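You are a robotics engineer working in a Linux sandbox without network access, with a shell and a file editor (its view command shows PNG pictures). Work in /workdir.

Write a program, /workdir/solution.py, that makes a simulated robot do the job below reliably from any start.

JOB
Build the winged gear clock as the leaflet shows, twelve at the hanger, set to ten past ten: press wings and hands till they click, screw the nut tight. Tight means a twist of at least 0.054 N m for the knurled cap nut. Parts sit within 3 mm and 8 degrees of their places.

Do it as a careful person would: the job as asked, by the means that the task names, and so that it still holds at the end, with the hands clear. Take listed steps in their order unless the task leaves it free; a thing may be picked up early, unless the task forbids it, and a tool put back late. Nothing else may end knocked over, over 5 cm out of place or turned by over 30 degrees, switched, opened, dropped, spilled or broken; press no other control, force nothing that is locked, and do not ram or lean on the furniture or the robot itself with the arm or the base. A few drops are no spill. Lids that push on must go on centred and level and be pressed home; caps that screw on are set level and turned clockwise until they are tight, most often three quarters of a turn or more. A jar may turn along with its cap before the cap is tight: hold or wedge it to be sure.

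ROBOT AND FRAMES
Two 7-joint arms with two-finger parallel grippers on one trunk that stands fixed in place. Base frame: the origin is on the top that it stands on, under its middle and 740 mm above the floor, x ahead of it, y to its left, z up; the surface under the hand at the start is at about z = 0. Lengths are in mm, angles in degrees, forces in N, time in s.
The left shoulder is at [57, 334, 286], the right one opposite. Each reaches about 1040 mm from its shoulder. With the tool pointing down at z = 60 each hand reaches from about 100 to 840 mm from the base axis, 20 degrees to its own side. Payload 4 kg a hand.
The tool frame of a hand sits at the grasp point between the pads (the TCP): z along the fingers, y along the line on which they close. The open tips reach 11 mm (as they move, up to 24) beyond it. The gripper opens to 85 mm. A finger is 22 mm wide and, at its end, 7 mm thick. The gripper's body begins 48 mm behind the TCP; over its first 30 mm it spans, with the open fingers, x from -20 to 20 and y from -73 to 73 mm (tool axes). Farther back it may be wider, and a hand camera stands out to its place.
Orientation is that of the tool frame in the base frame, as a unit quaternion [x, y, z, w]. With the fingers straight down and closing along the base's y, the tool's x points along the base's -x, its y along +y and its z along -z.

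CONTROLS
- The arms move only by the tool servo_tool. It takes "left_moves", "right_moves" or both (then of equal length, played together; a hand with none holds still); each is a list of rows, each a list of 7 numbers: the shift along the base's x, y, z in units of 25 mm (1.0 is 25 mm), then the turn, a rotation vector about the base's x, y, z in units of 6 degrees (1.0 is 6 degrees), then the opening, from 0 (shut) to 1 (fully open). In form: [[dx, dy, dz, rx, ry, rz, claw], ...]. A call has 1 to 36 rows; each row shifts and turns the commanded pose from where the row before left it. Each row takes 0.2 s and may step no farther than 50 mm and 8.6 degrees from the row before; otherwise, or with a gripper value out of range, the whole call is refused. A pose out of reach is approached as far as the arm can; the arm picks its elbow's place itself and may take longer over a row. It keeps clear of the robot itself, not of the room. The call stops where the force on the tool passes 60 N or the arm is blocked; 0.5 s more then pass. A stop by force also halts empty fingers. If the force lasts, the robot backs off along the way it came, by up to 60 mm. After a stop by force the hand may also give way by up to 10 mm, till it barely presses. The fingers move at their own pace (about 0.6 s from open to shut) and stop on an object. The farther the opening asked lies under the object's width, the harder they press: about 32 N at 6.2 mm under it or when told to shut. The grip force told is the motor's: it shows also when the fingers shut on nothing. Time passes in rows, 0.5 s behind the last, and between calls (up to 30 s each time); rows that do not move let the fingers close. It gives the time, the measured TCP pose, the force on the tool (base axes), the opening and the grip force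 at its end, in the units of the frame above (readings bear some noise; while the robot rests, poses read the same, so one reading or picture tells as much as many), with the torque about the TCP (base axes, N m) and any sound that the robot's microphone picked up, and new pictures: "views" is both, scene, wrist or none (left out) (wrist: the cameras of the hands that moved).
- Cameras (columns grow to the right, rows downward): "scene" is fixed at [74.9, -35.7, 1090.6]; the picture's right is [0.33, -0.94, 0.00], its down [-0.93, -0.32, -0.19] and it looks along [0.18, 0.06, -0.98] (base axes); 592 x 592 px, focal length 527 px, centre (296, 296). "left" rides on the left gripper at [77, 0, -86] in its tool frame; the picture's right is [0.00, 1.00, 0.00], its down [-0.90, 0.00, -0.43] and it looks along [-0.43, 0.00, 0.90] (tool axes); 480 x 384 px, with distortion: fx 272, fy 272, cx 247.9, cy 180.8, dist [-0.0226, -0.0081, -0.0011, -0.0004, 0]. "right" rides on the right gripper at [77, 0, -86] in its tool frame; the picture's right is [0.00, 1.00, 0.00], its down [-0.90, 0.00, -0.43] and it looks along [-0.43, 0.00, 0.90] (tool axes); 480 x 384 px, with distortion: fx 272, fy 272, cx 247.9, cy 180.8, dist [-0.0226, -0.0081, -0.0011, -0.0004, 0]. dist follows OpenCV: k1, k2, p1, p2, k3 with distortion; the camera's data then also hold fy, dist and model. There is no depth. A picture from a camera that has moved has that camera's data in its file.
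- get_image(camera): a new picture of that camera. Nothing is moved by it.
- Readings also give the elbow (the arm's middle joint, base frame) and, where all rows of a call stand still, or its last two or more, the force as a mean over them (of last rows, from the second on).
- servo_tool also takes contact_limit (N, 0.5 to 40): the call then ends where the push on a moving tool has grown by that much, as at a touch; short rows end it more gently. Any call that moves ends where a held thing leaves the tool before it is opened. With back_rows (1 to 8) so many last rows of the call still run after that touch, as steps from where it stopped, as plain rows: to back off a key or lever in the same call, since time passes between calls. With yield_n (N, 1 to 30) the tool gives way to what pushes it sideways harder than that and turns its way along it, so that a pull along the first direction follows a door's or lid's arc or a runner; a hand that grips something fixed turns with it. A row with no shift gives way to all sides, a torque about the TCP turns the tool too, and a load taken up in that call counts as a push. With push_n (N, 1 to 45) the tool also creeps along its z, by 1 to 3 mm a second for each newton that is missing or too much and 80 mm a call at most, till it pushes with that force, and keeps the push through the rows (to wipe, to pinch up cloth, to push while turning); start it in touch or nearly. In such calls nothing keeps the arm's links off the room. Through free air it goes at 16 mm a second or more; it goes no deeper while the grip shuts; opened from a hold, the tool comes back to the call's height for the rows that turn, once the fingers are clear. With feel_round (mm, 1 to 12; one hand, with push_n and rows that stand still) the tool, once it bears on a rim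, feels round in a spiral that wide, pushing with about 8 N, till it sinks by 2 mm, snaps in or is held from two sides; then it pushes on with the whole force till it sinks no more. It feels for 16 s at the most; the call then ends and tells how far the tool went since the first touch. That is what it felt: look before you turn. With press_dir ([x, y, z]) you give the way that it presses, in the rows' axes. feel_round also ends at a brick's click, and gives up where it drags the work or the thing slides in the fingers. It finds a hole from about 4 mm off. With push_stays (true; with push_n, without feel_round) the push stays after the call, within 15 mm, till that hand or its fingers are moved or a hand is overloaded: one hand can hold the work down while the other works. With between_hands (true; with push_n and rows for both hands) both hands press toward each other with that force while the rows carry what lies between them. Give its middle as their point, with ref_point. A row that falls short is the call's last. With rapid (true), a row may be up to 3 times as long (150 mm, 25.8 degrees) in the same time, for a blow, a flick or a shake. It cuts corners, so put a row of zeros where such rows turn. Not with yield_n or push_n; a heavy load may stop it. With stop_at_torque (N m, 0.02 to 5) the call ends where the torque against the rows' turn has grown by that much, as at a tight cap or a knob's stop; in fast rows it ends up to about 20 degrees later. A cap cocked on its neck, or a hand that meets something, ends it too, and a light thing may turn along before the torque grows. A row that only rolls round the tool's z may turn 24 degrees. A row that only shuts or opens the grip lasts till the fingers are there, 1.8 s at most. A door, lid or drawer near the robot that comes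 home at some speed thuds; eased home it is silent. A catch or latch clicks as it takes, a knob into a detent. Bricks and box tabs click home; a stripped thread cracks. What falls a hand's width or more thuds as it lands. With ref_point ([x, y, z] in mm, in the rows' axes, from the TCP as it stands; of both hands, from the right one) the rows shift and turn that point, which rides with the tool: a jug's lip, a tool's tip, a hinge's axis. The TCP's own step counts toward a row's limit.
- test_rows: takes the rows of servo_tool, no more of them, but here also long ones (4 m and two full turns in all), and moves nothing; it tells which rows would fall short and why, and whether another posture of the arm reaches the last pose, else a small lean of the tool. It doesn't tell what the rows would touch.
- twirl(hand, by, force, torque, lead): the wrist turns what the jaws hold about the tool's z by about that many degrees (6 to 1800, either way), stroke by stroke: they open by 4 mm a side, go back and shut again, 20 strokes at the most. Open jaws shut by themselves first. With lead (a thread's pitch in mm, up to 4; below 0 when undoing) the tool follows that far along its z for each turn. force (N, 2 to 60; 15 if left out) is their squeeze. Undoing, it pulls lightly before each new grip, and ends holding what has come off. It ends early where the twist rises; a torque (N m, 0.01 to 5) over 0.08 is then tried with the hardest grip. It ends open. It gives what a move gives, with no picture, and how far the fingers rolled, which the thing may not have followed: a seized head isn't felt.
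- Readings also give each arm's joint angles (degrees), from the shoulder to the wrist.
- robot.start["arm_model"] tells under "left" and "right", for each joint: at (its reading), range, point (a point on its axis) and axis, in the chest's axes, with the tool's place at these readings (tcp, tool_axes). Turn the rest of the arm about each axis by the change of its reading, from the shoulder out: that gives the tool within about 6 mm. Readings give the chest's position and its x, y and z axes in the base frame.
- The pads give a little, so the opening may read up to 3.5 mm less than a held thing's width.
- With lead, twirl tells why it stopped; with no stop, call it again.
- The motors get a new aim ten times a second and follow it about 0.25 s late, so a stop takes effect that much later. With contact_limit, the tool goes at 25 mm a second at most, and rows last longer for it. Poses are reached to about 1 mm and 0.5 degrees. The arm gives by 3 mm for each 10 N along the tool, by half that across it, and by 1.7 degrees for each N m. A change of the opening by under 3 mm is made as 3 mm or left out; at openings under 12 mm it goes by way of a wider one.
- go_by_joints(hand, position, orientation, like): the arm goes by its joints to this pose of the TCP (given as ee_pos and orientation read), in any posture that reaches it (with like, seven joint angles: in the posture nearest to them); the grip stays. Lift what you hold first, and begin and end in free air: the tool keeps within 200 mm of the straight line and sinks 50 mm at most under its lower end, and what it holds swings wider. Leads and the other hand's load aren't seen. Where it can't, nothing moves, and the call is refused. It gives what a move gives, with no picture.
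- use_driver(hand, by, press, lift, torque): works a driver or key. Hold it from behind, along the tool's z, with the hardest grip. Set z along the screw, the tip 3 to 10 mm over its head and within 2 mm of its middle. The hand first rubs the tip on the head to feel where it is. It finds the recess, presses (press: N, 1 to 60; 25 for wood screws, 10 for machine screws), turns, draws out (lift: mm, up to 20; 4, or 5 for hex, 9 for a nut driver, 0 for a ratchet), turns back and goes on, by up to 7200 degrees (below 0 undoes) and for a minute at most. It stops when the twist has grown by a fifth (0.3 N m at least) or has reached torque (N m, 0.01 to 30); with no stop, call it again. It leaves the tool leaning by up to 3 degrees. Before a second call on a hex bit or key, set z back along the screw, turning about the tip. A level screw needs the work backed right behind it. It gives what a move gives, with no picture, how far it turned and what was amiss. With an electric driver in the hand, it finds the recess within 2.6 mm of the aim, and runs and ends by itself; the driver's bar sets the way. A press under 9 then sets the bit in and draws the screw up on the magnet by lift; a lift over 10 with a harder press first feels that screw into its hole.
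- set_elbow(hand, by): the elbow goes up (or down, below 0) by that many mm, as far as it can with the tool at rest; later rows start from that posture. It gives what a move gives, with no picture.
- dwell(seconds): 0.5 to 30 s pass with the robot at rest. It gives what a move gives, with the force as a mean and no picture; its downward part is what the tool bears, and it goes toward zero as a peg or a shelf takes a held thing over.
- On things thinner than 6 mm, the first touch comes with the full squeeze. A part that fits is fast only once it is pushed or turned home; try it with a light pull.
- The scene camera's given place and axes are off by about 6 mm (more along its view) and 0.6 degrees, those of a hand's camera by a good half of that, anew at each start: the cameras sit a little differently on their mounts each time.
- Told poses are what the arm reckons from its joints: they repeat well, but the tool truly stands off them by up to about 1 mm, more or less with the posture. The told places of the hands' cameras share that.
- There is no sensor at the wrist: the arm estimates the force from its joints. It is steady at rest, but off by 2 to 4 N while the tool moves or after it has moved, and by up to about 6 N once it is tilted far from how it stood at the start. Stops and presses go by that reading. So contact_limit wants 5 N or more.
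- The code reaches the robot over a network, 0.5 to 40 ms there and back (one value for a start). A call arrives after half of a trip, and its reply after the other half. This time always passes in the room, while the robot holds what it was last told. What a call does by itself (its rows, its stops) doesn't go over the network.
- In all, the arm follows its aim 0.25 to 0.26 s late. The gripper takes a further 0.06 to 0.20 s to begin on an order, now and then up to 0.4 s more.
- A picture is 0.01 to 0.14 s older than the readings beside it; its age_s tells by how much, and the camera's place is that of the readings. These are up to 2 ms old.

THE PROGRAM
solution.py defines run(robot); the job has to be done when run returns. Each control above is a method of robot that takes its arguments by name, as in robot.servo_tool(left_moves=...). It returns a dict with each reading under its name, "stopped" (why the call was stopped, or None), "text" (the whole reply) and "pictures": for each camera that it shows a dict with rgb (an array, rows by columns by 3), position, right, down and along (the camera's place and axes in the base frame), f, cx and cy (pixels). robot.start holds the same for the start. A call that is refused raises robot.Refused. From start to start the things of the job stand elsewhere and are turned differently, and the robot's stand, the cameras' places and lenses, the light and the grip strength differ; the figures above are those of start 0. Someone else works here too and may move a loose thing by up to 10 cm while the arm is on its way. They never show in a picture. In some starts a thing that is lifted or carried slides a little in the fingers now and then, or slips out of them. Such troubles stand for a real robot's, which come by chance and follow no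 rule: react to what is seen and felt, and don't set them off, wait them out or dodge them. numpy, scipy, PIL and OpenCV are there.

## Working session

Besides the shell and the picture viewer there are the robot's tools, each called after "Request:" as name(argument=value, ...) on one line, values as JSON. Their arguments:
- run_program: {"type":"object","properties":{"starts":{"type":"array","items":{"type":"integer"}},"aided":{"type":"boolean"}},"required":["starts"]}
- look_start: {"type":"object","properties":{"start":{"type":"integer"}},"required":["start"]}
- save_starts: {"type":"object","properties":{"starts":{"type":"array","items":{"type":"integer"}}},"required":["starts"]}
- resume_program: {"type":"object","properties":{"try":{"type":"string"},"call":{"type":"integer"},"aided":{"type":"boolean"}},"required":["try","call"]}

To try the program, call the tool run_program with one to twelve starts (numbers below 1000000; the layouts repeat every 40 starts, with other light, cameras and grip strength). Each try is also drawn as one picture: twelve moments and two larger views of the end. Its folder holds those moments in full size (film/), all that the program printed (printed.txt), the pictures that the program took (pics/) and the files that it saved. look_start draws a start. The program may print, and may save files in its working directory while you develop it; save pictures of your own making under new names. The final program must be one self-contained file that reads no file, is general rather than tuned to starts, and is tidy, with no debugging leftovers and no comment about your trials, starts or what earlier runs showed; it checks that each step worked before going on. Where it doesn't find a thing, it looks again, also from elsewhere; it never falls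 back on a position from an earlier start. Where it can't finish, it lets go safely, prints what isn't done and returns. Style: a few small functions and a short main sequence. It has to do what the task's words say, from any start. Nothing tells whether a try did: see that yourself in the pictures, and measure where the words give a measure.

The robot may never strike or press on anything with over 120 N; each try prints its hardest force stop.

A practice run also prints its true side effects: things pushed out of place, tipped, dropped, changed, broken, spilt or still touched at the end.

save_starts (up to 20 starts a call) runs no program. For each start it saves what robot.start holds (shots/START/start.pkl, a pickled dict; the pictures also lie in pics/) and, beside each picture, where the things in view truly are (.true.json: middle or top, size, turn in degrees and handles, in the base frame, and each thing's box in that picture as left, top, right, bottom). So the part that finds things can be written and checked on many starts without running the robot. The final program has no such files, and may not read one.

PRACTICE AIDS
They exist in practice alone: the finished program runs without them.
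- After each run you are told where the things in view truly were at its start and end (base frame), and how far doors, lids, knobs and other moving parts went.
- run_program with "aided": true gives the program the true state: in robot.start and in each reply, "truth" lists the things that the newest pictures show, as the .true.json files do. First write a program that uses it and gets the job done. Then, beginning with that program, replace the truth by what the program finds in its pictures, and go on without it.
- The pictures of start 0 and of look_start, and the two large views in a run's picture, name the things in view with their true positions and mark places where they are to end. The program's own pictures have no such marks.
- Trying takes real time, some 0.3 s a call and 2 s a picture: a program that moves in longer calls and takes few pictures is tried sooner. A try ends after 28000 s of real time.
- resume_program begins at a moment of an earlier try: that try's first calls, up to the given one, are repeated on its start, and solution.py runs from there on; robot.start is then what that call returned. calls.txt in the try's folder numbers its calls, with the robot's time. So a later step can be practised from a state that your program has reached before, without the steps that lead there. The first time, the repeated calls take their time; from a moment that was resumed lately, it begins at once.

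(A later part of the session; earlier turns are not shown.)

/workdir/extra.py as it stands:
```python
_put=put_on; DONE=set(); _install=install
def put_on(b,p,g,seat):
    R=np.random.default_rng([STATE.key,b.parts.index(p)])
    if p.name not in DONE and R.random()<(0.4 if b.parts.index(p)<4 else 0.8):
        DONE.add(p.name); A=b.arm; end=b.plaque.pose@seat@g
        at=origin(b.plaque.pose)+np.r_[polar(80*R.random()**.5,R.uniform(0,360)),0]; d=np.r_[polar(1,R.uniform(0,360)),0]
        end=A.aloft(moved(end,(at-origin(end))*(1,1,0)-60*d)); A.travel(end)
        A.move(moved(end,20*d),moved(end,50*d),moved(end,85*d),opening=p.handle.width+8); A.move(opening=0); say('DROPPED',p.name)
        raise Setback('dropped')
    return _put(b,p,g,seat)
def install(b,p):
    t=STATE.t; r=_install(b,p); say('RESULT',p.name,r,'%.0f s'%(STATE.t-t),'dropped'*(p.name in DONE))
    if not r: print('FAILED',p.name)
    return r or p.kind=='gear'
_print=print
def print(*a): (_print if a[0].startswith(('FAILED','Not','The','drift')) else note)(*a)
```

Request:
run_program(starts=[543,283,459,681,686,690,695,701,705,708,711,716], aided=true)

```text
start 543: the program ran to its end; ended at 2625 s after 1236 calls; force stops 0; side effects: none; picture: runs/022_start543/film.png
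truly, at the start (base frame, mm): clock plaque middle [305.0, -241.0, 32.0], turned 51.0 degrees; numeral ring middle [189.0, 26.0, 12.0], turned 157.0 degrees; large brass gear middle [379.0, -607.0, 14.0], turned 114.0 degrees; copper gear middle [222.0, -464.0, 14.0], turned 78.0 degrees; steel gear middle [368.0, -541.0, 14.0], turned 21.0 degrees; verdigris gear middle [270.0, -623.0, 14.0], turned 73.0 degrees; small black gear middle [233.0, -548.0, 14.0], turned -90.0 degrees; hour hand middle [289.0, -456.0, 12.0], turned 50.0 degrees; minute hand middle [493.0, -445.0, 4.0], turned -1.0 degrees; left wing middle [393.0, 147.0, 14.0], turned 128.0 degrees; right wing middle [433.0, 22.0, 14.0], turned 30.0 degrees; knurled cap nut middle [486.0, -634.0, 9.0], turned -81.0 degrees; gear board middle [333.0, -548.0, 4.0], turned -90.0 degrees; floral paper pad middle [630.0, -625.0, 6.0], turned -88.0 degrees; clock leaflet middle [625.0, -240.0, 133.0], turned -90.0 degrees; ring board middle [342.0, 73.0, 4.0], turned -89.0 degrees
truly, at the end (base frame, mm): clock plaque middle [304.0, -241.0, 32.0], turned 51.0 degrees; numeral ring middle [310.0, -246.0, 23.0], turned 50.0 degrees; steel gear middle [338.0, -269.0, 28.0], turned 46.0 degrees; small black gear middle [350.0, -245.0, 32.0], turned 139.0 degrees; left wing middle [214.0, -327.0, 24.0], turned 51.0 degrees; right wing middle [372.0, -137.0, 24.0], turned 50.0 degrees; knurled cap nut middle [310.0, -246.0, 62.0], turned -138.0 degrees; gear board middle [333.0, -548.0, 4.0], turned -90.0 degrees
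The clock is built.
drift 35.7 pictures 237 real 3806 cpu 446

start 283: the program ran to its end; ended at 2652 s after 1263 calls; force stops 0; side effects: none; picture: runs/022_start283/film.png
truly, at the start (base frame, mm): clock plaque middle [286.0, -235.0, 32.0], turned -99.0 degrees; numeral ring middle [210.0, 25.0, 13.0], turned 41.0 degrees; large brass gear middle [392.0, -625.0, 14.0], turned 151.0 degrees; copper gear middle [220.0, -453.0, 14.0], turned -132.0 degrees; steel gear middle [354.0, -519.0, 14.0], turned 31.0 degrees; verdigris gear middle [237.0, -639.0, 14.0], turned -179.0 degrees; small black gear middle [233.0, -542.0, 14.0], turned -178.0 degrees; hour hand middle [299.0, -512.0, 12.0], turned -179.0 degrees; minute hand middle [485.0, -454.0, 11.0], turned 151.0 degrees; left wing middle [461.0, 93.0, 14.0], turned 51.0 degrees; right wing middle [474.0, -20.0, 14.0], turned 94.0 degrees; knurled cap nut middle [457.0, -609.0, 15.0], turned 160.0 degrees; gear board middle [342.0, -548.0, 4.0], turned -89.0 degrees; ring board middle [355.0, 29.0, 4.0], turned -97.0 degrees; clock leaflet middle [628.0, -259.0, 133.0], turned -91.0 degrees; floral paper pad middle [630.0, -625.0, 6.0], turned -88.0 degrees
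truly, at the end (base frame, mm): clock plaque middle [285.0, -236.0, 32.0], turned -100.0 degrees; numeral ring middle [276.0, -235.0, 23.0], turned -101.0 degrees; large brass gear middle [298.0, -210.0, 28.0], turned 16.0 degrees; copper gear middle [288.0, -266.0, 28.0], turned -99.0 degrees; steel gear middle [242.0, -228.0, 28.0], turned -101.0 degrees; verdigris gear middle [313.0, -238.0, 32.0], turned 169.0 degrees; small black gear middle [242.0, -254.0, 32.0], turned -11.0 degrees; hour hand middle [290.0, -221.0, 43.0], turned -46.0 degrees; minute hand middle [287.0, -261.0, 51.0], turned -159.0 degrees; left wing middle [321.0, -117.0, 24.0], turned -102.0 degrees; right wing middle [277.0, -359.0, 24.0], turned -99.0 degrees; knurled cap nut middle [277.0, -234.0, 62.0], turned -124.0 degrees; gear board middle [342.0, -548.0, 4.0], turned -89.0 degrees
The clock is built.
drift 32.5 pictures 228 real 4042 cpu 495

start 459: the program ran to its end; ended at 6307 s after 3152 calls; force stops 0; side effects: none; picture: runs/022_start459/film.png
truly, at the start (base frame, mm): clock plaque middle [283.0, 92.0, 32.0], turned -122.0 degrees; numeral ring middle [198.0, 465.0, 13.0], turned -106.0 degrees; large brass gear middle [400.0, -320.0, 14.0], turned -63.0 degrees; copper gear middle [266.0, -131.0, 11.0], turned 59.0 degrees; steel gear middle [367.0, -264.0, 14.0], turned 109.0 degrees; verdigris gear middle [264.0, -303.0, 14.0], turned -84.0 degrees; small black gear middle [258.0, -245.0, 14.0], turned -84.0 degrees; hour hand middle [312.0, -203.0, 12.0], turned -174.0 degrees; minute hand middle [396.0, -117.0, 12.0], turned 43.0 degrees; left wing middle [378.0, 459.0, 14.0], turned -82.0 degrees; right wing middle [410.0,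 370.0, 14.0], turned -96.0 degrees; knurled cap nut middle [475.0, -333.0, 9.0], turned 4.0 degrees; ring board middle [297.0, 394.0, 4.0], turned -82.0 degrees; clock leaflet middle [623.0, 68.0, 133.0], turned -90.0 degrees; gear board middle [357.0, -235.0, 4.0], turned -84.0 degrees; floral paper pad middle [630.0, -325.0, 6.0], turned -88.0 degrees
truly, at the end (base frame, mm): 
FAILED black gear
FAILED cap nut
Not done: cap nut
drift 44.6 pictures 647 real 6938 cpu 1062

start 681: the program ran to its end; ended at 3627 s after 1554 calls; force stops 0; side effects: none; picture: runs/022_start681/film.png
truly, at the start (base frame, mm): clock plaque middle [241.0, 62.0, 32.0], turned 32.0 degrees; numeral ring middle [210.0, 458.0, 13.0], turned -167.0 degrees; large brass gear middle [345.0, -316.0, 14.0], turned 47.0 degrees; copper gear middle [239.0, -168.0, 14.0], turned 134.0 degrees; steel gear middle [360.0, -227.0, 14.0], turned -90.0 degrees; verdigris gear middle [282.0, -310.0, 14.0], turned -128.0 degrees; small black gear middle [254.0, -258.0, 14.0], turned -121.0 degrees; hour hand middle [298.0, -199.0, 12.0], turned 180.0 degrees; minute hand middle [497.0, -168.0, 5.0], turned -98.0 degrees; left wing middle [377.0, 468.0, 14.0], turned 84.0 degrees; right wing middle [414.0, 343.0, 14.0], turned 110.0 degrees; knurled cap nut middle [478.0, -276.0, 15.0], turned 64.0 degrees; clock leaflet middle [599.0, 158.0, 133.0], turned -92.0 degrees; gear board middle [340.0, -235.0, 4.0], turned -90.0 degrees; ring board middle [285.0, 383.0, 4.0], turned -90.0 degrees; floral paper pad middle [630.0, -325.0, 6.0], turned -88.0 degrees
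truly, at the end (base frame, mm): clock plaque middle [241.0, 62.0, 32.0], turned 32.0 degrees; numeral ring middle [246.0, 56.0, 23.0], turned 33.0 degrees; large brass gear middle [213.0, 54.0, 28.0], turned 92.0 degrees; copper gear middle [261.0, 85.0, 28.0], turned 103.0 degrees; steel gear middle [265.0, 24.0, 28.0], turned 121.0 degrees; verdigris gear middle [282.0, -310.0, 14.0], turned -128.0 degrees; minute hand middle [497.0, -168.0, 5.0], turned -98.0 degrees; left wing middle [303.0, -9.0, 26.0], turned 42.0 degrees; right wing middle [414.0, 343.0, 14.0], turned 110.0 degrees; knurled cap nut middle [478.0, -276.0, 15.0], turned 64.0 degrees
FAILED left wing
Not done: left wing, right wing, black gear, verdigris gear, hour hand, minute hand, cap nut
drift 26.1 pictures 377 real 5434 cpu 1338

start 686: the program ran to its end; ended at 2432 s after 1158 calls; force stops 0; side effects: none; picture: runs/022_start686/film.png
truly, at the start (base frame, mm): clock plaque middle [358.0, -233.0, 32.0], turned -123.0 degrees; numeral ring middle [204.0, 52.0, 13.0], turned -140.0 degrees; large brass gear middle [356.0, -623.0, 14.0], turned -174.0 degrees; copper gear middle [243.0, -437.0, 14.0], turned 154.0 degrees; steel gear middle [341.0, -561.0, 14.0], turned -149.0 degrees; verdigris gear middle [249.0, -625.0, 14.0], turned -131.0 degrees; small black gear middle [227.0, -529.0, 14.0], turned -95.0 degrees; hour hand middle [288.0, -497.0, 12.0], turned 175.0 degrees; minute hand middle [434.0, -485.0, 12.0], turned 140.0 degrees; left wing middle [380.0, 183.0, 14.0], turned 1.0 degrees; right wing middle [431.0, 46.0, 14.0], turned 17.0 degrees; knurled cap nut middle [489.0, -620.0, 7.0], turned 3.0 degrees; clock leaflet middle [628.0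, -209.0, 133.0], turned -91.0 degrees; gear board middle [327.0, -537.0, 4.0], turned -95.0 degrees; floral paper pad middle [630.0, -625.0, 6.0], turned -88.0 degrees; ring board middle [338.0, 67.0, 4.0], turned -77.0 degrees
truly, at the end (base frame, mm): clock plaque middle [358.0, -234.0, 32.0], turned -123.0 degrees; numeral ring middle [351.0, -228.0, 23.0], turned -123.0 degrees; large brass gear middle [379.0, -215.0, 28.0], turned -63.0 degrees; copper gear middle [349.0, -263.0, 28.0], turned 20.0 degrees; steel gear middle [321.0, -209.0, 28.0], turned -125.0 degrees; verdigris gear middle [382.0, -246.0, 32.0], turned -126.0 degrees; small black gear middle [311.0, -234.0, 32.0], turned -3.0 degrees; hour hand middle [368.0, -223.0, 43.0], turned -70.0 degrees; minute hand middle [349.0, -258.0, 51.0], turned 176.0 degrees; left wing middle [438.0, -139.0, 24.0], turned -125.0 degrees; right wing middle [301.0, -344.0, 24.0], turned -124.0 degrees; knurled cap nut middle [351.0, -229.0, 62.0], turned 43.0 degrees; gear board middle [327.0, -537.0, 4.0], turned -95.0 degrees
The clock is built.
drift 32.4 pictures 233 real 3810 cpu 500

start 690: the program ran to its end; ended at 5655 s after 2461 calls; force stops 0; side effects: none; picture: runs/022_start690/film.png
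truly, at the start (base frame, mm): clock plaque middle [300.0, -177.0, 32.0], turned 19.0 degrees; numeral ring middle [148.0, 128.0, 13.0], turned -104.0 degrees; large brass gear middle [269.0, -578.0, 14.0], turned -70.0 degrees; copper gear middle [192.0, -370.0, 12.0], turned 163.0 degrees; steel gear middle [292.0, -478.0, 14.0], turned 104.0 degrees; verdigris gear middle [173.0, -528.0, 14.0], turned 42.0 degrees; small black gear middle [191.0, -477.0, 14.0], turned -95.0 degrees; hour hand middle [252.0, -446.0, 12.0], turned 175.0 degrees; minute hand middle [369.0, -418.0, 12.0], turned -77.0 degrees; left wing middle [397.0, 186.0, 14.0], turned -47.0 degrees; right wing middle [351.0, 41.0, 14.0], turned -151.0 degrees; knurled cap nut middle [388.0, -579.0, 15.0], turned -43.0 degrees; clock leaflet middle [567.0, -188.0, 133.0], turned -88.0 degrees; gear board middle [291.0, -485.0, 4.0], turned -95.0 degrees; floral paper pad middle [580.0, -575.0, 6.0], turned -88.0 degrees; ring board middle [253.0, 106.0, 4.0], turned -100.0 degrees
truly, at the end (base frame, mm): clock plaque middle [300.0, -177.0, 32.0], turned 19.0 degrees; numeral ring middle [303.0, -185.0, 23.0], turned 20.0 degrees; verdigris gear middle [337.0, -233.0, 36.0], turned 23.0 degrees; minute hand middle [369.0, -418.0, 12.0], turned -77.0 degrees; left wing middle [179.0, -204.0, 24.0], turned 18.0 degrees; right wing middle [412.0, -123.0, 24.0], turned 19.0 degrees; knurled cap nut middle [388.0, -579.0, 15.0], turned -43.0 degrees; gear board middle [291.0, -486.0, 4.0], turned -95.0 degrees
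truly, parts that move: door lever turns from 0 (shut) to 40 (open) degrees: -0 at the start, -0 to -0 on the way, -0 at the end
FAILED verdigris gear
FAILED hour hand
Not done: hour hand, minute hand, cap nut
drift 27.7 pictures 572 real 7279 cpu 1620

start 695: the program ran to its end; ended at 5436 s after 2448 calls; force stops 0; side effects: none; picture: runs/022_start695/film.png
truly, at the start (base frame, mm): clock plaque middle [267.0, -228.0, 32.0], turned -160.0 degrees; numeral ring middle [204.0, 76.0, 13.0], turned 36.0 degrees; large brass gear middle [357.0, -613.0, 14.0], turned 62.0 degrees; copper gear middle [240.0, -477.0, 14.0], turned -90.0 degrees; steel gear middle [360.0, -527.0, 14.0], turned -90.0 degrees; verdigris gear middle [256.0, -648.0, 10.0], turned -23.0 degrees; small black gear middle [258.0, -545.0, 14.0], turned 90.0 degrees; hour hand middle [335.0, -434.0, 12.0], turned 151.0 degrees; minute hand middle [401.0, -469.0, 12.0], turned -50.0 degrees; left wing middle [458.0, 166.0, 6.0], turned -127.0 degrees; right wing middle [454.0, 5.0, 14.0], turned 3.0 degrees; knurled cap nut middle [435.0, -576.0, 15.0], turned -176.0 degrees; ring board middle [345.0, 44.0, 4.0], turned -90.0 degrees; gear board middle [340.0, -535.0, 4.0], turned -90.0 degrees; clock leaflet middle [619.0, -222.0, 133.0], turned -93.0 degrees; floral paper pad middle [630.0, -625.0, 6.0], turned -88.0 degrees
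truly, at the end (base frame, mm): clock plaque middle [267.0, -228.0, 32.0], turned -160.0 degrees; numeral ring middle [265.0, -222.0, 23.0], turned -160.0 degrees; large brass gear middle [296.0, -226.0, 28.0], turned 22.0 degrees; copper gear middle [243.0, -246.0, 28.0], turned -17.0 degrees; steel gear middle [253.0, -187.0, 28.0], turned 20.0 degrees; verdigris gear middle [279.0, -253.0, 32.0], turned 83.0 degrees; small black gear middle [230.0, -200.0, 32.0], turned 20.0 degrees; hour hand middle [311.0, -271.0, 27.0], turned 27.0 degrees; minute hand middle [401.0, -469.0, 12.0], turned -50.0 degrees; left wing middle [388.0, -200.0, 24.0], turned -160.0 degrees; right wing middle [157.0, -284.0, 24.0], turned -159.0 degrees; knurled cap nut middle [435.0, -576.0, 15.0], turned -176.0 degrees; gear board middle [340.0, -535.0, 4.0], turned -90.0 degrees
FAILED hour hand
Not done: hour hand, minute hand, cap nut
drift 27.3 pictures 575 real 6975 cpu 1470

start 701: the program ran to its end; ended at 4599 s after 2212 calls; force stops 0; side effects: none; picture: runs/022_start701/film.png
truly, at the start (base frame, mm): clock plaque middle [214.0, 113.0, 32.0], turned 136.0 degrees; numeral ring middle [189.0, 482.0, 13.0], turned 73.0 degrees; large brass gear middle [248.0, -268.0, 14.0], turned 6.0 degrees; copper gear middle [145.0, -108.0, 14.0], turned 109.0 degrees; steel gear middle [278.0, -161.0, 14.0], turned 80.0 degrees; verdigris gear middle [179.0, -260.0, 14.0], turned 82.0 degrees; small black gear middle [165.0, -183.0, 14.0], turned -92.0 degrees; hour hand middle [224.0, -148.0, 12.0], turned 178.0 degrees; minute hand middle [374.0, -142.0, 12.0], turned -38.0 degrees; left wing middle [387.0, 435.0, 14.0], turned -86.0 degrees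; right wing middle [402.0, 340.0, 14.0], turned 10.0 degrees; knurled cap nut middle [389.0, -248.0, 15.0], turned -67.0 degrees; clock leaflet middle [571.0, 103.0, 133.0], turned -87.0 degrees; ring board middle [280.0, 405.0, 4.0], turned -90.0 degrees; ledger paper pad middle [580.0, 610.0, 6.0], turned -93.0 degrees; gear board middle [265.0, -186.0, 4.0], turned -92.0 degrees
truly, at the end (base frame, mm): clock plaque middle [218.0, 130.0, 32.0], turned 144.0 degrees; numeral ring middle [223.0, 137.0, 23.0], turned 145.0 degrees; large brass gear middle [236.0, 108.0, 28.0], turned 24.0 degrees; copper gear middle [189.0, 140.0, 28.0], turned 143.0 degrees; steel gear middle [244.0, 166.0, 28.0], turned 143.0 degrees; verdigris gear middle [205.0, 106.0, 32.0], turned -36.0 degrees; small black gear middle [220.0, 176.0, 32.0], turned -6.0 degrees; hour hand middle [229.0, 119.0, 43.0], turned -162.0 degrees; minute hand middle [217.0, 159.0, 26.0], turned 53.0 degrees; left wing middle [309.0, 46.0, 24.0], turned 142.0 degrees; right wing middle [110.0, 191.0, 24.0], turned 144.0 degrees; knurled cap nut middle [389.0, -248.0, 15.0], turned -67.0 degrees
FAILED minute hand
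Not done: minute hand, cap nut
drift 45.8 pictures 483 real 5702 cpu 902

start 705: the program ran to its end; ended at 3376 s after 1617 calls; force stops 0; side effects: none; picture: runs/022_start705/film.png
truly, at the start (base frame, mm): clock plaque middle [360.0, -248.0, 32.0], turned 22.0 degrees; numeral ring middle [233.0, 61.0, 13.0], turned 69.0 degrees; large brass gear middle [331.0, -638.0, 14.0], turned -58.0 degrees; copper gear middle [276.0, -497.0, 14.0], turned -5.0 degrees; steel gear middle [350.0, -540.0, 14.0], turned -93.0 degrees; verdigris gear middle [227.0, -600.0, 14.0], turned -93.0 degrees; small black gear middle [205.0, -553.0, 14.0], turned -172.0 degrees; hour hand middle [304.0, -437.0, 12.0], turned 30.0 degrees; minute hand middle [437.0, -456.0, 12.0], turned -97.0 degrees; left wing middle [362.0, 179.0, 14.0], turned -66.0 degrees; right wing middle [414.0, 26.0, 14.0], turned -157.0 degrees; knurled cap nut middle [435.0, -631.0, 15.0], turned 58.0 degrees; gear board middle [330.0, -547.0, 4.0], turned -93.0 degrees; clock leaflet middle [621.0, -238.0, 133.0], turned -89.0 degrees; floral paper pad middle [630.0, -625.0, 6.0], turned -88.0 degrees; ring board middle [316.0, 59.0, 4.0], turned -68.0 degrees
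truly, at the end (base frame, mm): clock plaque middle [359.0, -247.0, 32.0], turned 22.0 degrees; numeral ring middle [363.0, -256.0, 23.0], turned 23.0 degrees; large brass gear middle [331.0, -250.0, 28.0], turned -98.0 degrees; copper gear middle [383.0, -228.0, 28.0], turned -122.0 degrees; steel gear middle [376.0, -288.0, 28.0], turned 20.0 degrees; verdigris gear middle [346.0, -223.0, 32.0], turned -68.0 degrees; small black gear middle [397.0, -273.0, 32.0], turned -100.0 degrees; hour hand middle [344.0, -251.0, 43.0], turned 77.0 degrees; minute hand middle [381.0, -232.0, 51.0], turned -39.0 degrees; left wing middle [240.0, -281.0, 24.0], turned 23.0 degrees; right wing middle [468.0, -188.0, 24.0], turned 23.0 degrees; knurled cap nut middle [362.0, -255.0, 62.0], turned -153.0 degrees; gear board middle [330.0, -547.0, 4.0], turned -93.0 degrees
truly, parts that move: door lever turns from 0 (shut) to 40 (open) degrees: -0 at the start, -0 to -0 on the way, -0 at the end
The clock is built.
drift 28.4 pictures 317 real 4764 cpu 586

start 708: the program ran to its end; ended at 5481 s after 2627 calls; force stops 0; side effects: none; picture: runs/022_start708/film.png
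truly, at the start (base frame, mm): clock plaque middle [300.0, 86.0, 32.0], turned -43.0 degrees; numeral ring middle [203.0, 429.0, 13.0], turned 5.0 degrees; large brass gear middle [380.0, -274.0, 14.0], turned 51.0 degrees; copper gear middle [218.0, -135.0, 14.0], turned 174.0 degrees; steel gear middle [328.0, -178.0, 14.0], turned -53.0 degrees; verdigris gear middle [263.0, -333.0, 11.0], turned -163.0 degrees; small black gear middle [229.0, -216.0, 14.0], turned -95.0 degrees; hour hand middle [272.0, -184.0, 12.0], turned -170.0 degrees; minute hand middle [396.0, -155.0, 12.0], turned 44.0 degrees; left wing middle [429.0, 474.0, 14.0], turned -158.0 degrees; right wing middle [399.0, 339.0, 14.0], turned -96.0 degrees; knurled cap nut middle [493.0, -266.0, 7.0], turned 71.0 degrees; ring board middle [316.0, 401.0, 4.0], turned -96.0 degrees; ledger paper pad middle [630.0, 560.0, 6.0], turned -93.0 degrees; clock leaflet middle [607.0, 79.0, 133.0], turned -93.0 degrees; gear board middle [320.0, -213.0, 4.0], turned -80.0 degrees
truly, at the end (base frame, mm): clock plaque middle [299.0, 87.0, 32.0], turned -42.0 degrees; numeral ring middle [294.0, 80.0, 23.0], turned -40.0 degrees; large brass gear middle [283.0, 111.0, 28.0], turned 18.0 degrees; copper gear middle [326.0, 73.0, 28.0], turned 173.0 degrees; steel gear middle [269.0, 54.0, 28.0], turned 47.0 degrees; verdigris gear middle [315.0, 109.0, 32.0], turned -43.0 degrees; small black gear middle [291.0, 41.0, 32.0], turned -71.0 degrees; hour hand middle [289.0, 99.0, 43.0], turned 11.0 degrees; minute hand middle [336.0, 87.0, 30.0], turned -7.0 degrees; left wing middle [218.0, 180.0, 24.0], turned -44.0 degrees; right wing middle [399.0, 15.0, 24.0], turned -40.0 degrees; knurled cap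 nut middle [493.0, -266.0, 7.0], turned 71.0 degrees
FAILED minute hand
Not done: minute hand, cap nut
drift 29.1 pictures 595 real 6647 cpu 1247

start 711: the program ran to its end; ended at 4529 s after 2219 calls; force stops 0; side effects: none; picture: runs/022_start711/film.png
truly, at the start (base frame, mm): clock plaque middle [350.0, -244.0, 32.0], turned -74.0 degrees; numeral ring middle [196.0, 85.0, 13.0], turned -61.0 degrees; large brass gear middle [301.0, -593.0, 14.0], turned 73.0 degrees; copper gear middle [192.0, -433.0, 14.0], turned -104.0 degrees; steel gear middle [352.0, -499.0, 14.0], turned 0.0 degrees; verdigris gear middle [227.0, -582.0, 14.0], turned 68.0 degrees; hour hand middle [249.0, -450.0, 12.0], turned 19.0 degrees; minute hand middle [494.0, -452.0, 4.0], turned -164.0 degrees; left wing middle [475.0, 155.0, 14.0], turned 103.0 degrees; right wing middle [402.0, 49.0, 14.0], turned 16.0 degrees; knurled cap nut middle [378.0, -649.0, 7.0], turned 157.0 degrees; gear board middle [309.0, -524.0, 4.0], turned -89.0 degrees; floral paper pad middle [630.0, -625.0, 6.0], turned -88.0 degrees; ring board middle [339.0, 86.0, 4.0], turned -90.0 degrees; clock leaflet middle [625.0, -240.0, 133.0], turned -90.0 degrees
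truly, at the end (base frame, mm): clock plaque middle [320.0, -163.0, 32.0], turned -71.0 degrees; numeral ring middle [313.0, -165.0, 23.0], turned -72.0 degrees; large brass gear middle [318.0, -134.0, 28.0], turned -11.0 degrees; copper gear middle [338.0, -187.0, 28.0], turned -72.0 degrees; steel gear middle [279.0, -177.0, 28.0], turned 108.0 degrees; verdigris gear middle [346.0, -151.0, 32.0], turned -160.0 degrees; small black gear middle [291.0, -200.0, 32.0], turned -51.0 degrees; hour hand middle [317.0, -147.0, 43.0], turned -14.0 degrees; minute hand middle [339.0, -175.0, 31.0], turned 42.0 degrees; left wing middle [295.0, -41.0, 24.0], turned -73.0 degrees; right wing middle [374.0, -274.0, 24.0], turned -70.0 degrees; knurled cap nut middle [378.0, -649.0, 7.0], turned 157.0 degrees; gear board middle [309.0, -524.0, 4.0], turned -89.0 degrees
FAILED minute hand
Not done: minute hand, cap nut
drift 37.8 pictures 497 real 5706 cpu 965

start 716: the program ran to its end; ended at 2750 s after 1347 calls; force stops 0; side effects: none; picture: runs/022_start716/film.png
truly, at the start (base frame, mm): clock plaque middle [279.0, 87.0, 32.0], turned -77.0 degrees; numeral ring middle [211.0, 373.0, 13.0], turned -180.0 degrees; large brass gear middle [304.0, -340.0, 14.0], turned -87.0 degrees; copper gear middle [188.0, -211.0, 14.0], turned -77.0 degrees; steel gear middle [331.0, -270.0, 14.0], turned 147.0 degrees; verdigris gear middle [228.0, -339.0, 14.0], turned -156.0 degrees; small black gear middle [201.0, -267.0, 14.0], turned -77.0 degrees; hour hand middle [249.0, -219.0, 12.0], turned -167.0 degrees; minute hand middle [347.0, -159.0, 12.0], turned 28.0 degrees; left wing middle [372.0, 458.0, 14.0], turned 100.0 degrees; right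 wing middle [421.0, 343.0, 14.0], turned -152.0 degrees; knurled cap nut middle [491.0, -228.0, 7.0], turned 149.0 degrees; gear board middle [299.0, -245.0, 4.0], turned -77.0 degrees; clock leaflet middle [611.0, 52.0, 133.0], turned -91.0 degrees; floral paper pad middle [630.0, -325.0, 6.0], turned -88.0 degrees; ring board middle [289.0, 391.0, 4.0], turned -89.0 degrees
truly, at the end (base frame, mm): clock plaque middle [278.0, 87.0, 32.0], turned -77.0 degrees; numeral ring middle [270.0, 85.0, 23.0], turned -76.0 degrees; large brass gear middle [279.0, 116.0, 28.0], turned -16.0 degrees; copper gear middle [293.0, 61.0, 28.0], turned -76.0 degrees; steel gear middle [235.0, 77.0, 28.0], turned -167.0 degrees; verdigris gear middle [303.0, 97.0, 32.0], turned 14.0 degrees; small black gear middle [245.0, 53.0, 32.0], turned -136.0 degrees; hour hand middle [277.0, 102.0, 43.0], turned -23.0 degrees; minute hand middle [290.0, 64.0, 51.0], turned -136.0 degrees; left wing middle [263.0, 210.0, 24.0], turned -77.0 degrees; right wing middle [320.0, -29.0, 24.0], turned -75.0 degrees; knurled cap nut middle [269.0, 85.0, 62.0], turned -18.0 degrees
The clock is built.
drift 31.9 pictures 249 real 3725 cpu 396
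```

```bash
cd /workdir; for r in runs/022_start*; do echo -n "${r:14}: "; grep "RESULT" $r/log.txt | grep "dropped\|False" | awk '{printf "%s-%s %s%s  ", substr($4,1,5),substr($5,1,1),$7,($6=="True"?"":"!FAIL")}'; echo; done
cat > seg.sh <<'EOF'
#!/bin/bash
# seg.sh RUN PART [lines]
awk -v p="=========== $2" 'index($0,"===========") {f=index($0,p)} f' /workdir/runs/$1/log.txt | awk '/DROPPED/{g=1} g' | grep -v "travel #\|see_plaque #[0-9]* 0\.[1-9][0-9] \[[^M]*$\|fit_held\|  take $\|put_on $\|see_ring\|  visit\|shut 0.0" | sed 's/^ *[0-9]* *[0-9]* *//; s/{.contact_limit.: \([0-9]*\)}/c\1/; s/ F \[.*//' | cut -c1-${4:-130} | head -${3:-40}
EOF
chmod +x seg.sh; echo; ./seg.sh 022_start459 "black gear" 45; echo; ./seg.sh 022_start459 "cap nut" 40
```

```text
283: steel-g 176  numer-r 116  left-w 244  right-w 552  black-g 173  verdi-g 132  hour-h 178  cap-n 346  
459: brass-g 200  right-w 157  black-g 1086!FAIL  verdi-g 193  hour-h 468  cap-n 2636!FAIL  
543: steel-g 162  brass-g 321  right-w 213  black-g 234  verdi-g 168  hour-h 204  minut-h 216  cap-n 504  
681: steel-g 152  left-w 2798!FAIL  
686: steel-g 168  coppe-g 145  brass-g 188  numer-r 111  left-w 227  verdi-g 200  cap-n 442  
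690: coppe-g 161  left-w 200  right-w 193  black-g 173  verdi-g 1736!FAIL  hour-h 2594!FAIL  
695: brass-g 156  left-w 324  right-w 322  black-g 1404  verdi-g 129  hour-h 2432!FAIL  
701: steel-g 208  coppe-g 157  numer-r 167  left-w 208  verdi-g 172  minut-h 2813!FAIL  
705: coppe-g 148  brass-g 158  numer-r 89  right-w 1068  black-g 140  verdi-g 161  hour-h 206  minut-h 159  cap-n 693  
708: steel-g 263  left-w 234  right-w 525  black-g 135  hour-h 213  minut-h 3449!FAIL  
711: steel-g 211  brass-g 149  numer-r 89  left-w 536  right-w 268  black-g 216  verdi-g 143  hour-h 287  minut-h 2077!FAIL  
716: brass-g 152  numer-r 96  right-w 177  verdi-g 242  hour-h 182  minut-h 660  cap-n 557  

DROPPED black gear
black gear: it has slipped out of the fingers
hunt black gear near [308.5  53.7 110.1]
recognise #131 [ 215. -143.   12.] [] missing 1
rummage [308.  54. 110.]
recognise #133 [247.  64.  29.] ['^black 0.28', 'black 0.28', 'minut 0.14-'] missing 0
plan #133 left lean 135 hub [ 9.2 -0.  21.9] STAGE
recognise #137 [246.  63.  29.] ['^black 0.30', 'black 0.30', 'minut 0.14-', 'cap n 0.13'] missing 0
examine #137 left 0.30 [246.7  63.   29.2] tilt 178 err [ 0.7 -0.   1.2] t178/180 y-0
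plan #137 right lean -115 hub [-12.1   0.   21.6] STAGE
black gear: it has been moved
plan #138 left lean 135 hub [11.2  0.  21.9] STAGE
recognise #142 [247.  63.  29.] ['^black 0.31', 'black 0.31', 'cap n 0.14'] missing 0
examine #142 left 0.31 [246.5  63.   29.2] tilt 179 err [ 0.5 -0.   1.2] t179/180 y0
plan #142 left lean 135 hub [ 9.2  0.  24.9] STAGE
move #143 c8  off [-0.2 -0.6  0.1]
move #143 shut 24.5
set_down 
move #143 c6 touch off [0.7 0.4 2.7]
plan #143 left lean -24 hub [-6.  -0.  26.1] seat
recognise #147 [390. -20.  21.] ['^black 0.36', 'black 0.36'] missing 0
examine #147 left 0.36 [399.6  -3.    7.1] tilt 179 err [0.6 0.  1.1] t179/180 y-0
plan #147 right lean -115 hub [-10.1  -0.   18.6] STAGE
black gear: it has been moved
plan #148 right lean -115 hub [-10.1  -0.   18.6] STAGE
recognise #152 [400.  -3.   7.] ['^black 0.33', 'black 0.33'] missing 0
examine #152 right 0.33 [399.7  -3.4   7.6] tilt 179 err [ 0.7 -0.4  1.6] t179/180 y0
plan #152 right lean -125 hub [-9.7  0.  19.3] STAGE
move #153 c8  off [-0.2  0.2 -0.5]
move #153 shut 24.8
set_down 
move #153 c6 touch off [-0.7 -0.5  3.5]
plan #153 right lean -80 hub [11.   0.  22.1] STAGE
recognise #157 [300. -70.  20.] ['^black 0.32', 'black 0.32'] missing 0
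examine #157 right 0.32 [294.6 -78.6   7.3] tilt 177 err [ 0.6 -1.6  1.3] t177/180 y0
plan #157 right lean -115 hub [-10.1   0.   18.6] STAGE
move #158 c8  off [-1.4 -0.2 -0.4]
move #158 shut 24.8
set_down 
move #158 c6 touch off [-1.8  0.3  3.7]
plan #158 right lean -65 hub [11.   0.  23.1] STAGE
recognise #162 [290. -80.  21.] ['^black 0.34', 'black 0.34'] missing 0
examine #162 right 0.34 [275.  -94.9   7.2] tilt 178 err [ 1.  -0.9  1.2] t178/180 y0
plan #162 right lean -115 hub [-10.1   0.   18.6] STAGE
move #163 c8  off [-0.7 -0.  -0.2]

DROPPED cap nut
cap nut: it has slipped out of the fingers
hunt cap nut near [262.5 171.7 105.4]
recognise #365 [393. 170.  12.] ['^cap n 0.36', 'cap n 0.41'] missing 0
plan #365 NONE
recognise #369 [389. 170.  10.] ['black 0.14-', '^cap n 0.27', 'cap n 0.46'] missing 0
examine #369 left 0.46 [388.7 170.3  10. ] tilt 87 err [-86.3 503.3   1. ] t87/90 y-0
plan #369 NONE
drag 
move #369 c6 touch off [ 1.6 -0.7  4.1]
move #369 c15  off [ 1.2  0.5 -0.2]
cap nut: there was no way to take it
plan #369 NONE
recognise #373 [405. 182.  10.] ['^cap n 0.39', 'cap n 0.46'] missing 0
examine #373 left 0.46 [387.2 170.6  10. ] tilt 88 err [-87.8 503.6   1. ] t88/90 y-0
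plan #373 NONE
drag 
move #373 c6 touch off [-0.3  0.1  4.1]
move #373 c15  off [-0.2  0.8 -0.4]
cap nut: there was no way to take it
plan #373 NONE
recognise #377 [403. 183.  10.] ['^cap n 0.40', 'cap n 0.46'] missing 0
examine #377 left 0.46 [387.2 172.4   9.8] tilt 90 err [-87.8 505.4   0.8] t90/90 y-0
plan #377 NONE
drag 
move #377 c6 touch off [ 0.4 -0.4  4.3]
move #377 c15  off [ 0.9 -0.7  0.5]
cap nut: there was no way to take it
plan #377 NONE
recognise #381 [378. 190.  10.] ['^cap n 0.21', 'cap n 0.34'] missing 0
examine #381 left 0.34 [384.1 176.8  10.6] tilt 87 err [-90.9 509.8   1.5] t87/90 y0
plan #381 NONE
drag 
move #381 c6 touch off [-0.2 -0.1  3.3]
move #381 c15  off [ 0.3 -0.3 -0.7]
cap nut: there was no way to take it
plan #381 left lean -80 hub [ 0. -0. 23.] STAGE
recognise #385 [400. 164.  11.] ['^cap n 0.21', 'cap n 0.32'] missing 0
examine #385 left 0.32 [385.3 178.8  10.6] tilt 90 err [-89.7 511.8   1.5] t90/90 y-0
plan #385 NONE
```

```bash
cd /workdir; ls; wc -l src/*.py; cat mk.sh; cat seg.sh; cat cond.sh
```

```text
R0.pkl
R1.pkl
b543.pkl
ba.py
ba4.pkl
ba4L.pkl
baL.py
body.py
cond.sh
dev.py
drop.py
e1.py
e2.py
ed.py
extra.py
fits.pkl
geo.pkl
geo.py
geo2.pkl
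geo2.py
hooks.py
kin0.py
lib0.py
mech.py
mech2.py
mk.sh
o0.txt
o1.txt
o4.txt
pics
runs
sab.py
seg.sh
sh1.py
shots
sol_021.py
solution.py
src
src_old1
src_old2
src_old3
src_old4
src_old5
src_old6
src_old7
start0
t1.py
t10.py
t10b.py
t11.py
t12.py
t13.py
t14.py
t15.py
t16.py
t17.py
t18.py
t19.py
t2.py
t20.py
t21.py
t22.py
t3.py
t30.py
t31.py
t32.py
t33.py
t34.py
t35.py
t36.py
t37.py
t38.py
t39.py
t4.py
t40.py
t41.py
t42.py
t43.py
t44.py
t45.py
t46.py
t47.py
t48.py
t49.py
t5.py
t50.py
t51.py
t52.py
t53.py
t54.py
t6.py
t7.py
t8.py
t9.py
tab.py
tools.py
v
wingfit.pkl
wings.pkl
   84 src/a_base.py
  232 src/b_shapes.py
  276 src/c_vision.py
  171 src/d_arm.py
   87 src/e_plan.py
  321 src/f_bench.py
  274 src/g_main.py
 1445 total
#!/bin/bash
cd /workdir; cat src/[a-g]_*.py > solution.py; [ "$1" = clean ] || cat hooks.py extra.py >> solution.py; python -c "import solution" && wc -l solution.py
#!/bin/bash
# seg.sh RUN PART [lines]
awk -v p="=========== $2" 'index($0,"===========") {f=index($0,p)} f' /workdir/runs/$1/log.txt | awk '/DROPPED/{g=1} g' | grep -v "travel #\|see_plaque #[0-9]* 0\.[1-9][0-9] \[[^M]*$\|fit_held\|  take $\|put_on $\|see_ring\|  visit\|shut 0.0" | sed 's/^ *[0-9]* *[0-9]* *//; s/{.contact_limit.: \([0-9]*\)}/c\1/; s/ F \[.*//' | cut -c1-${4:-130} | head -${3:-40}
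#!/bin/bash
# cond.sh RUN : events that are out of the ordinary
grep -v "travel #\|see_plaque #[0-9]* 0\.[1-9][0-9] \[[^M]*$\|fit_held\|  take $\|put_on $\|move #\|recognise\|plan #\|see_ring" /workdir/runs/$1/log.txt | cut -c1-${2:-170}
```

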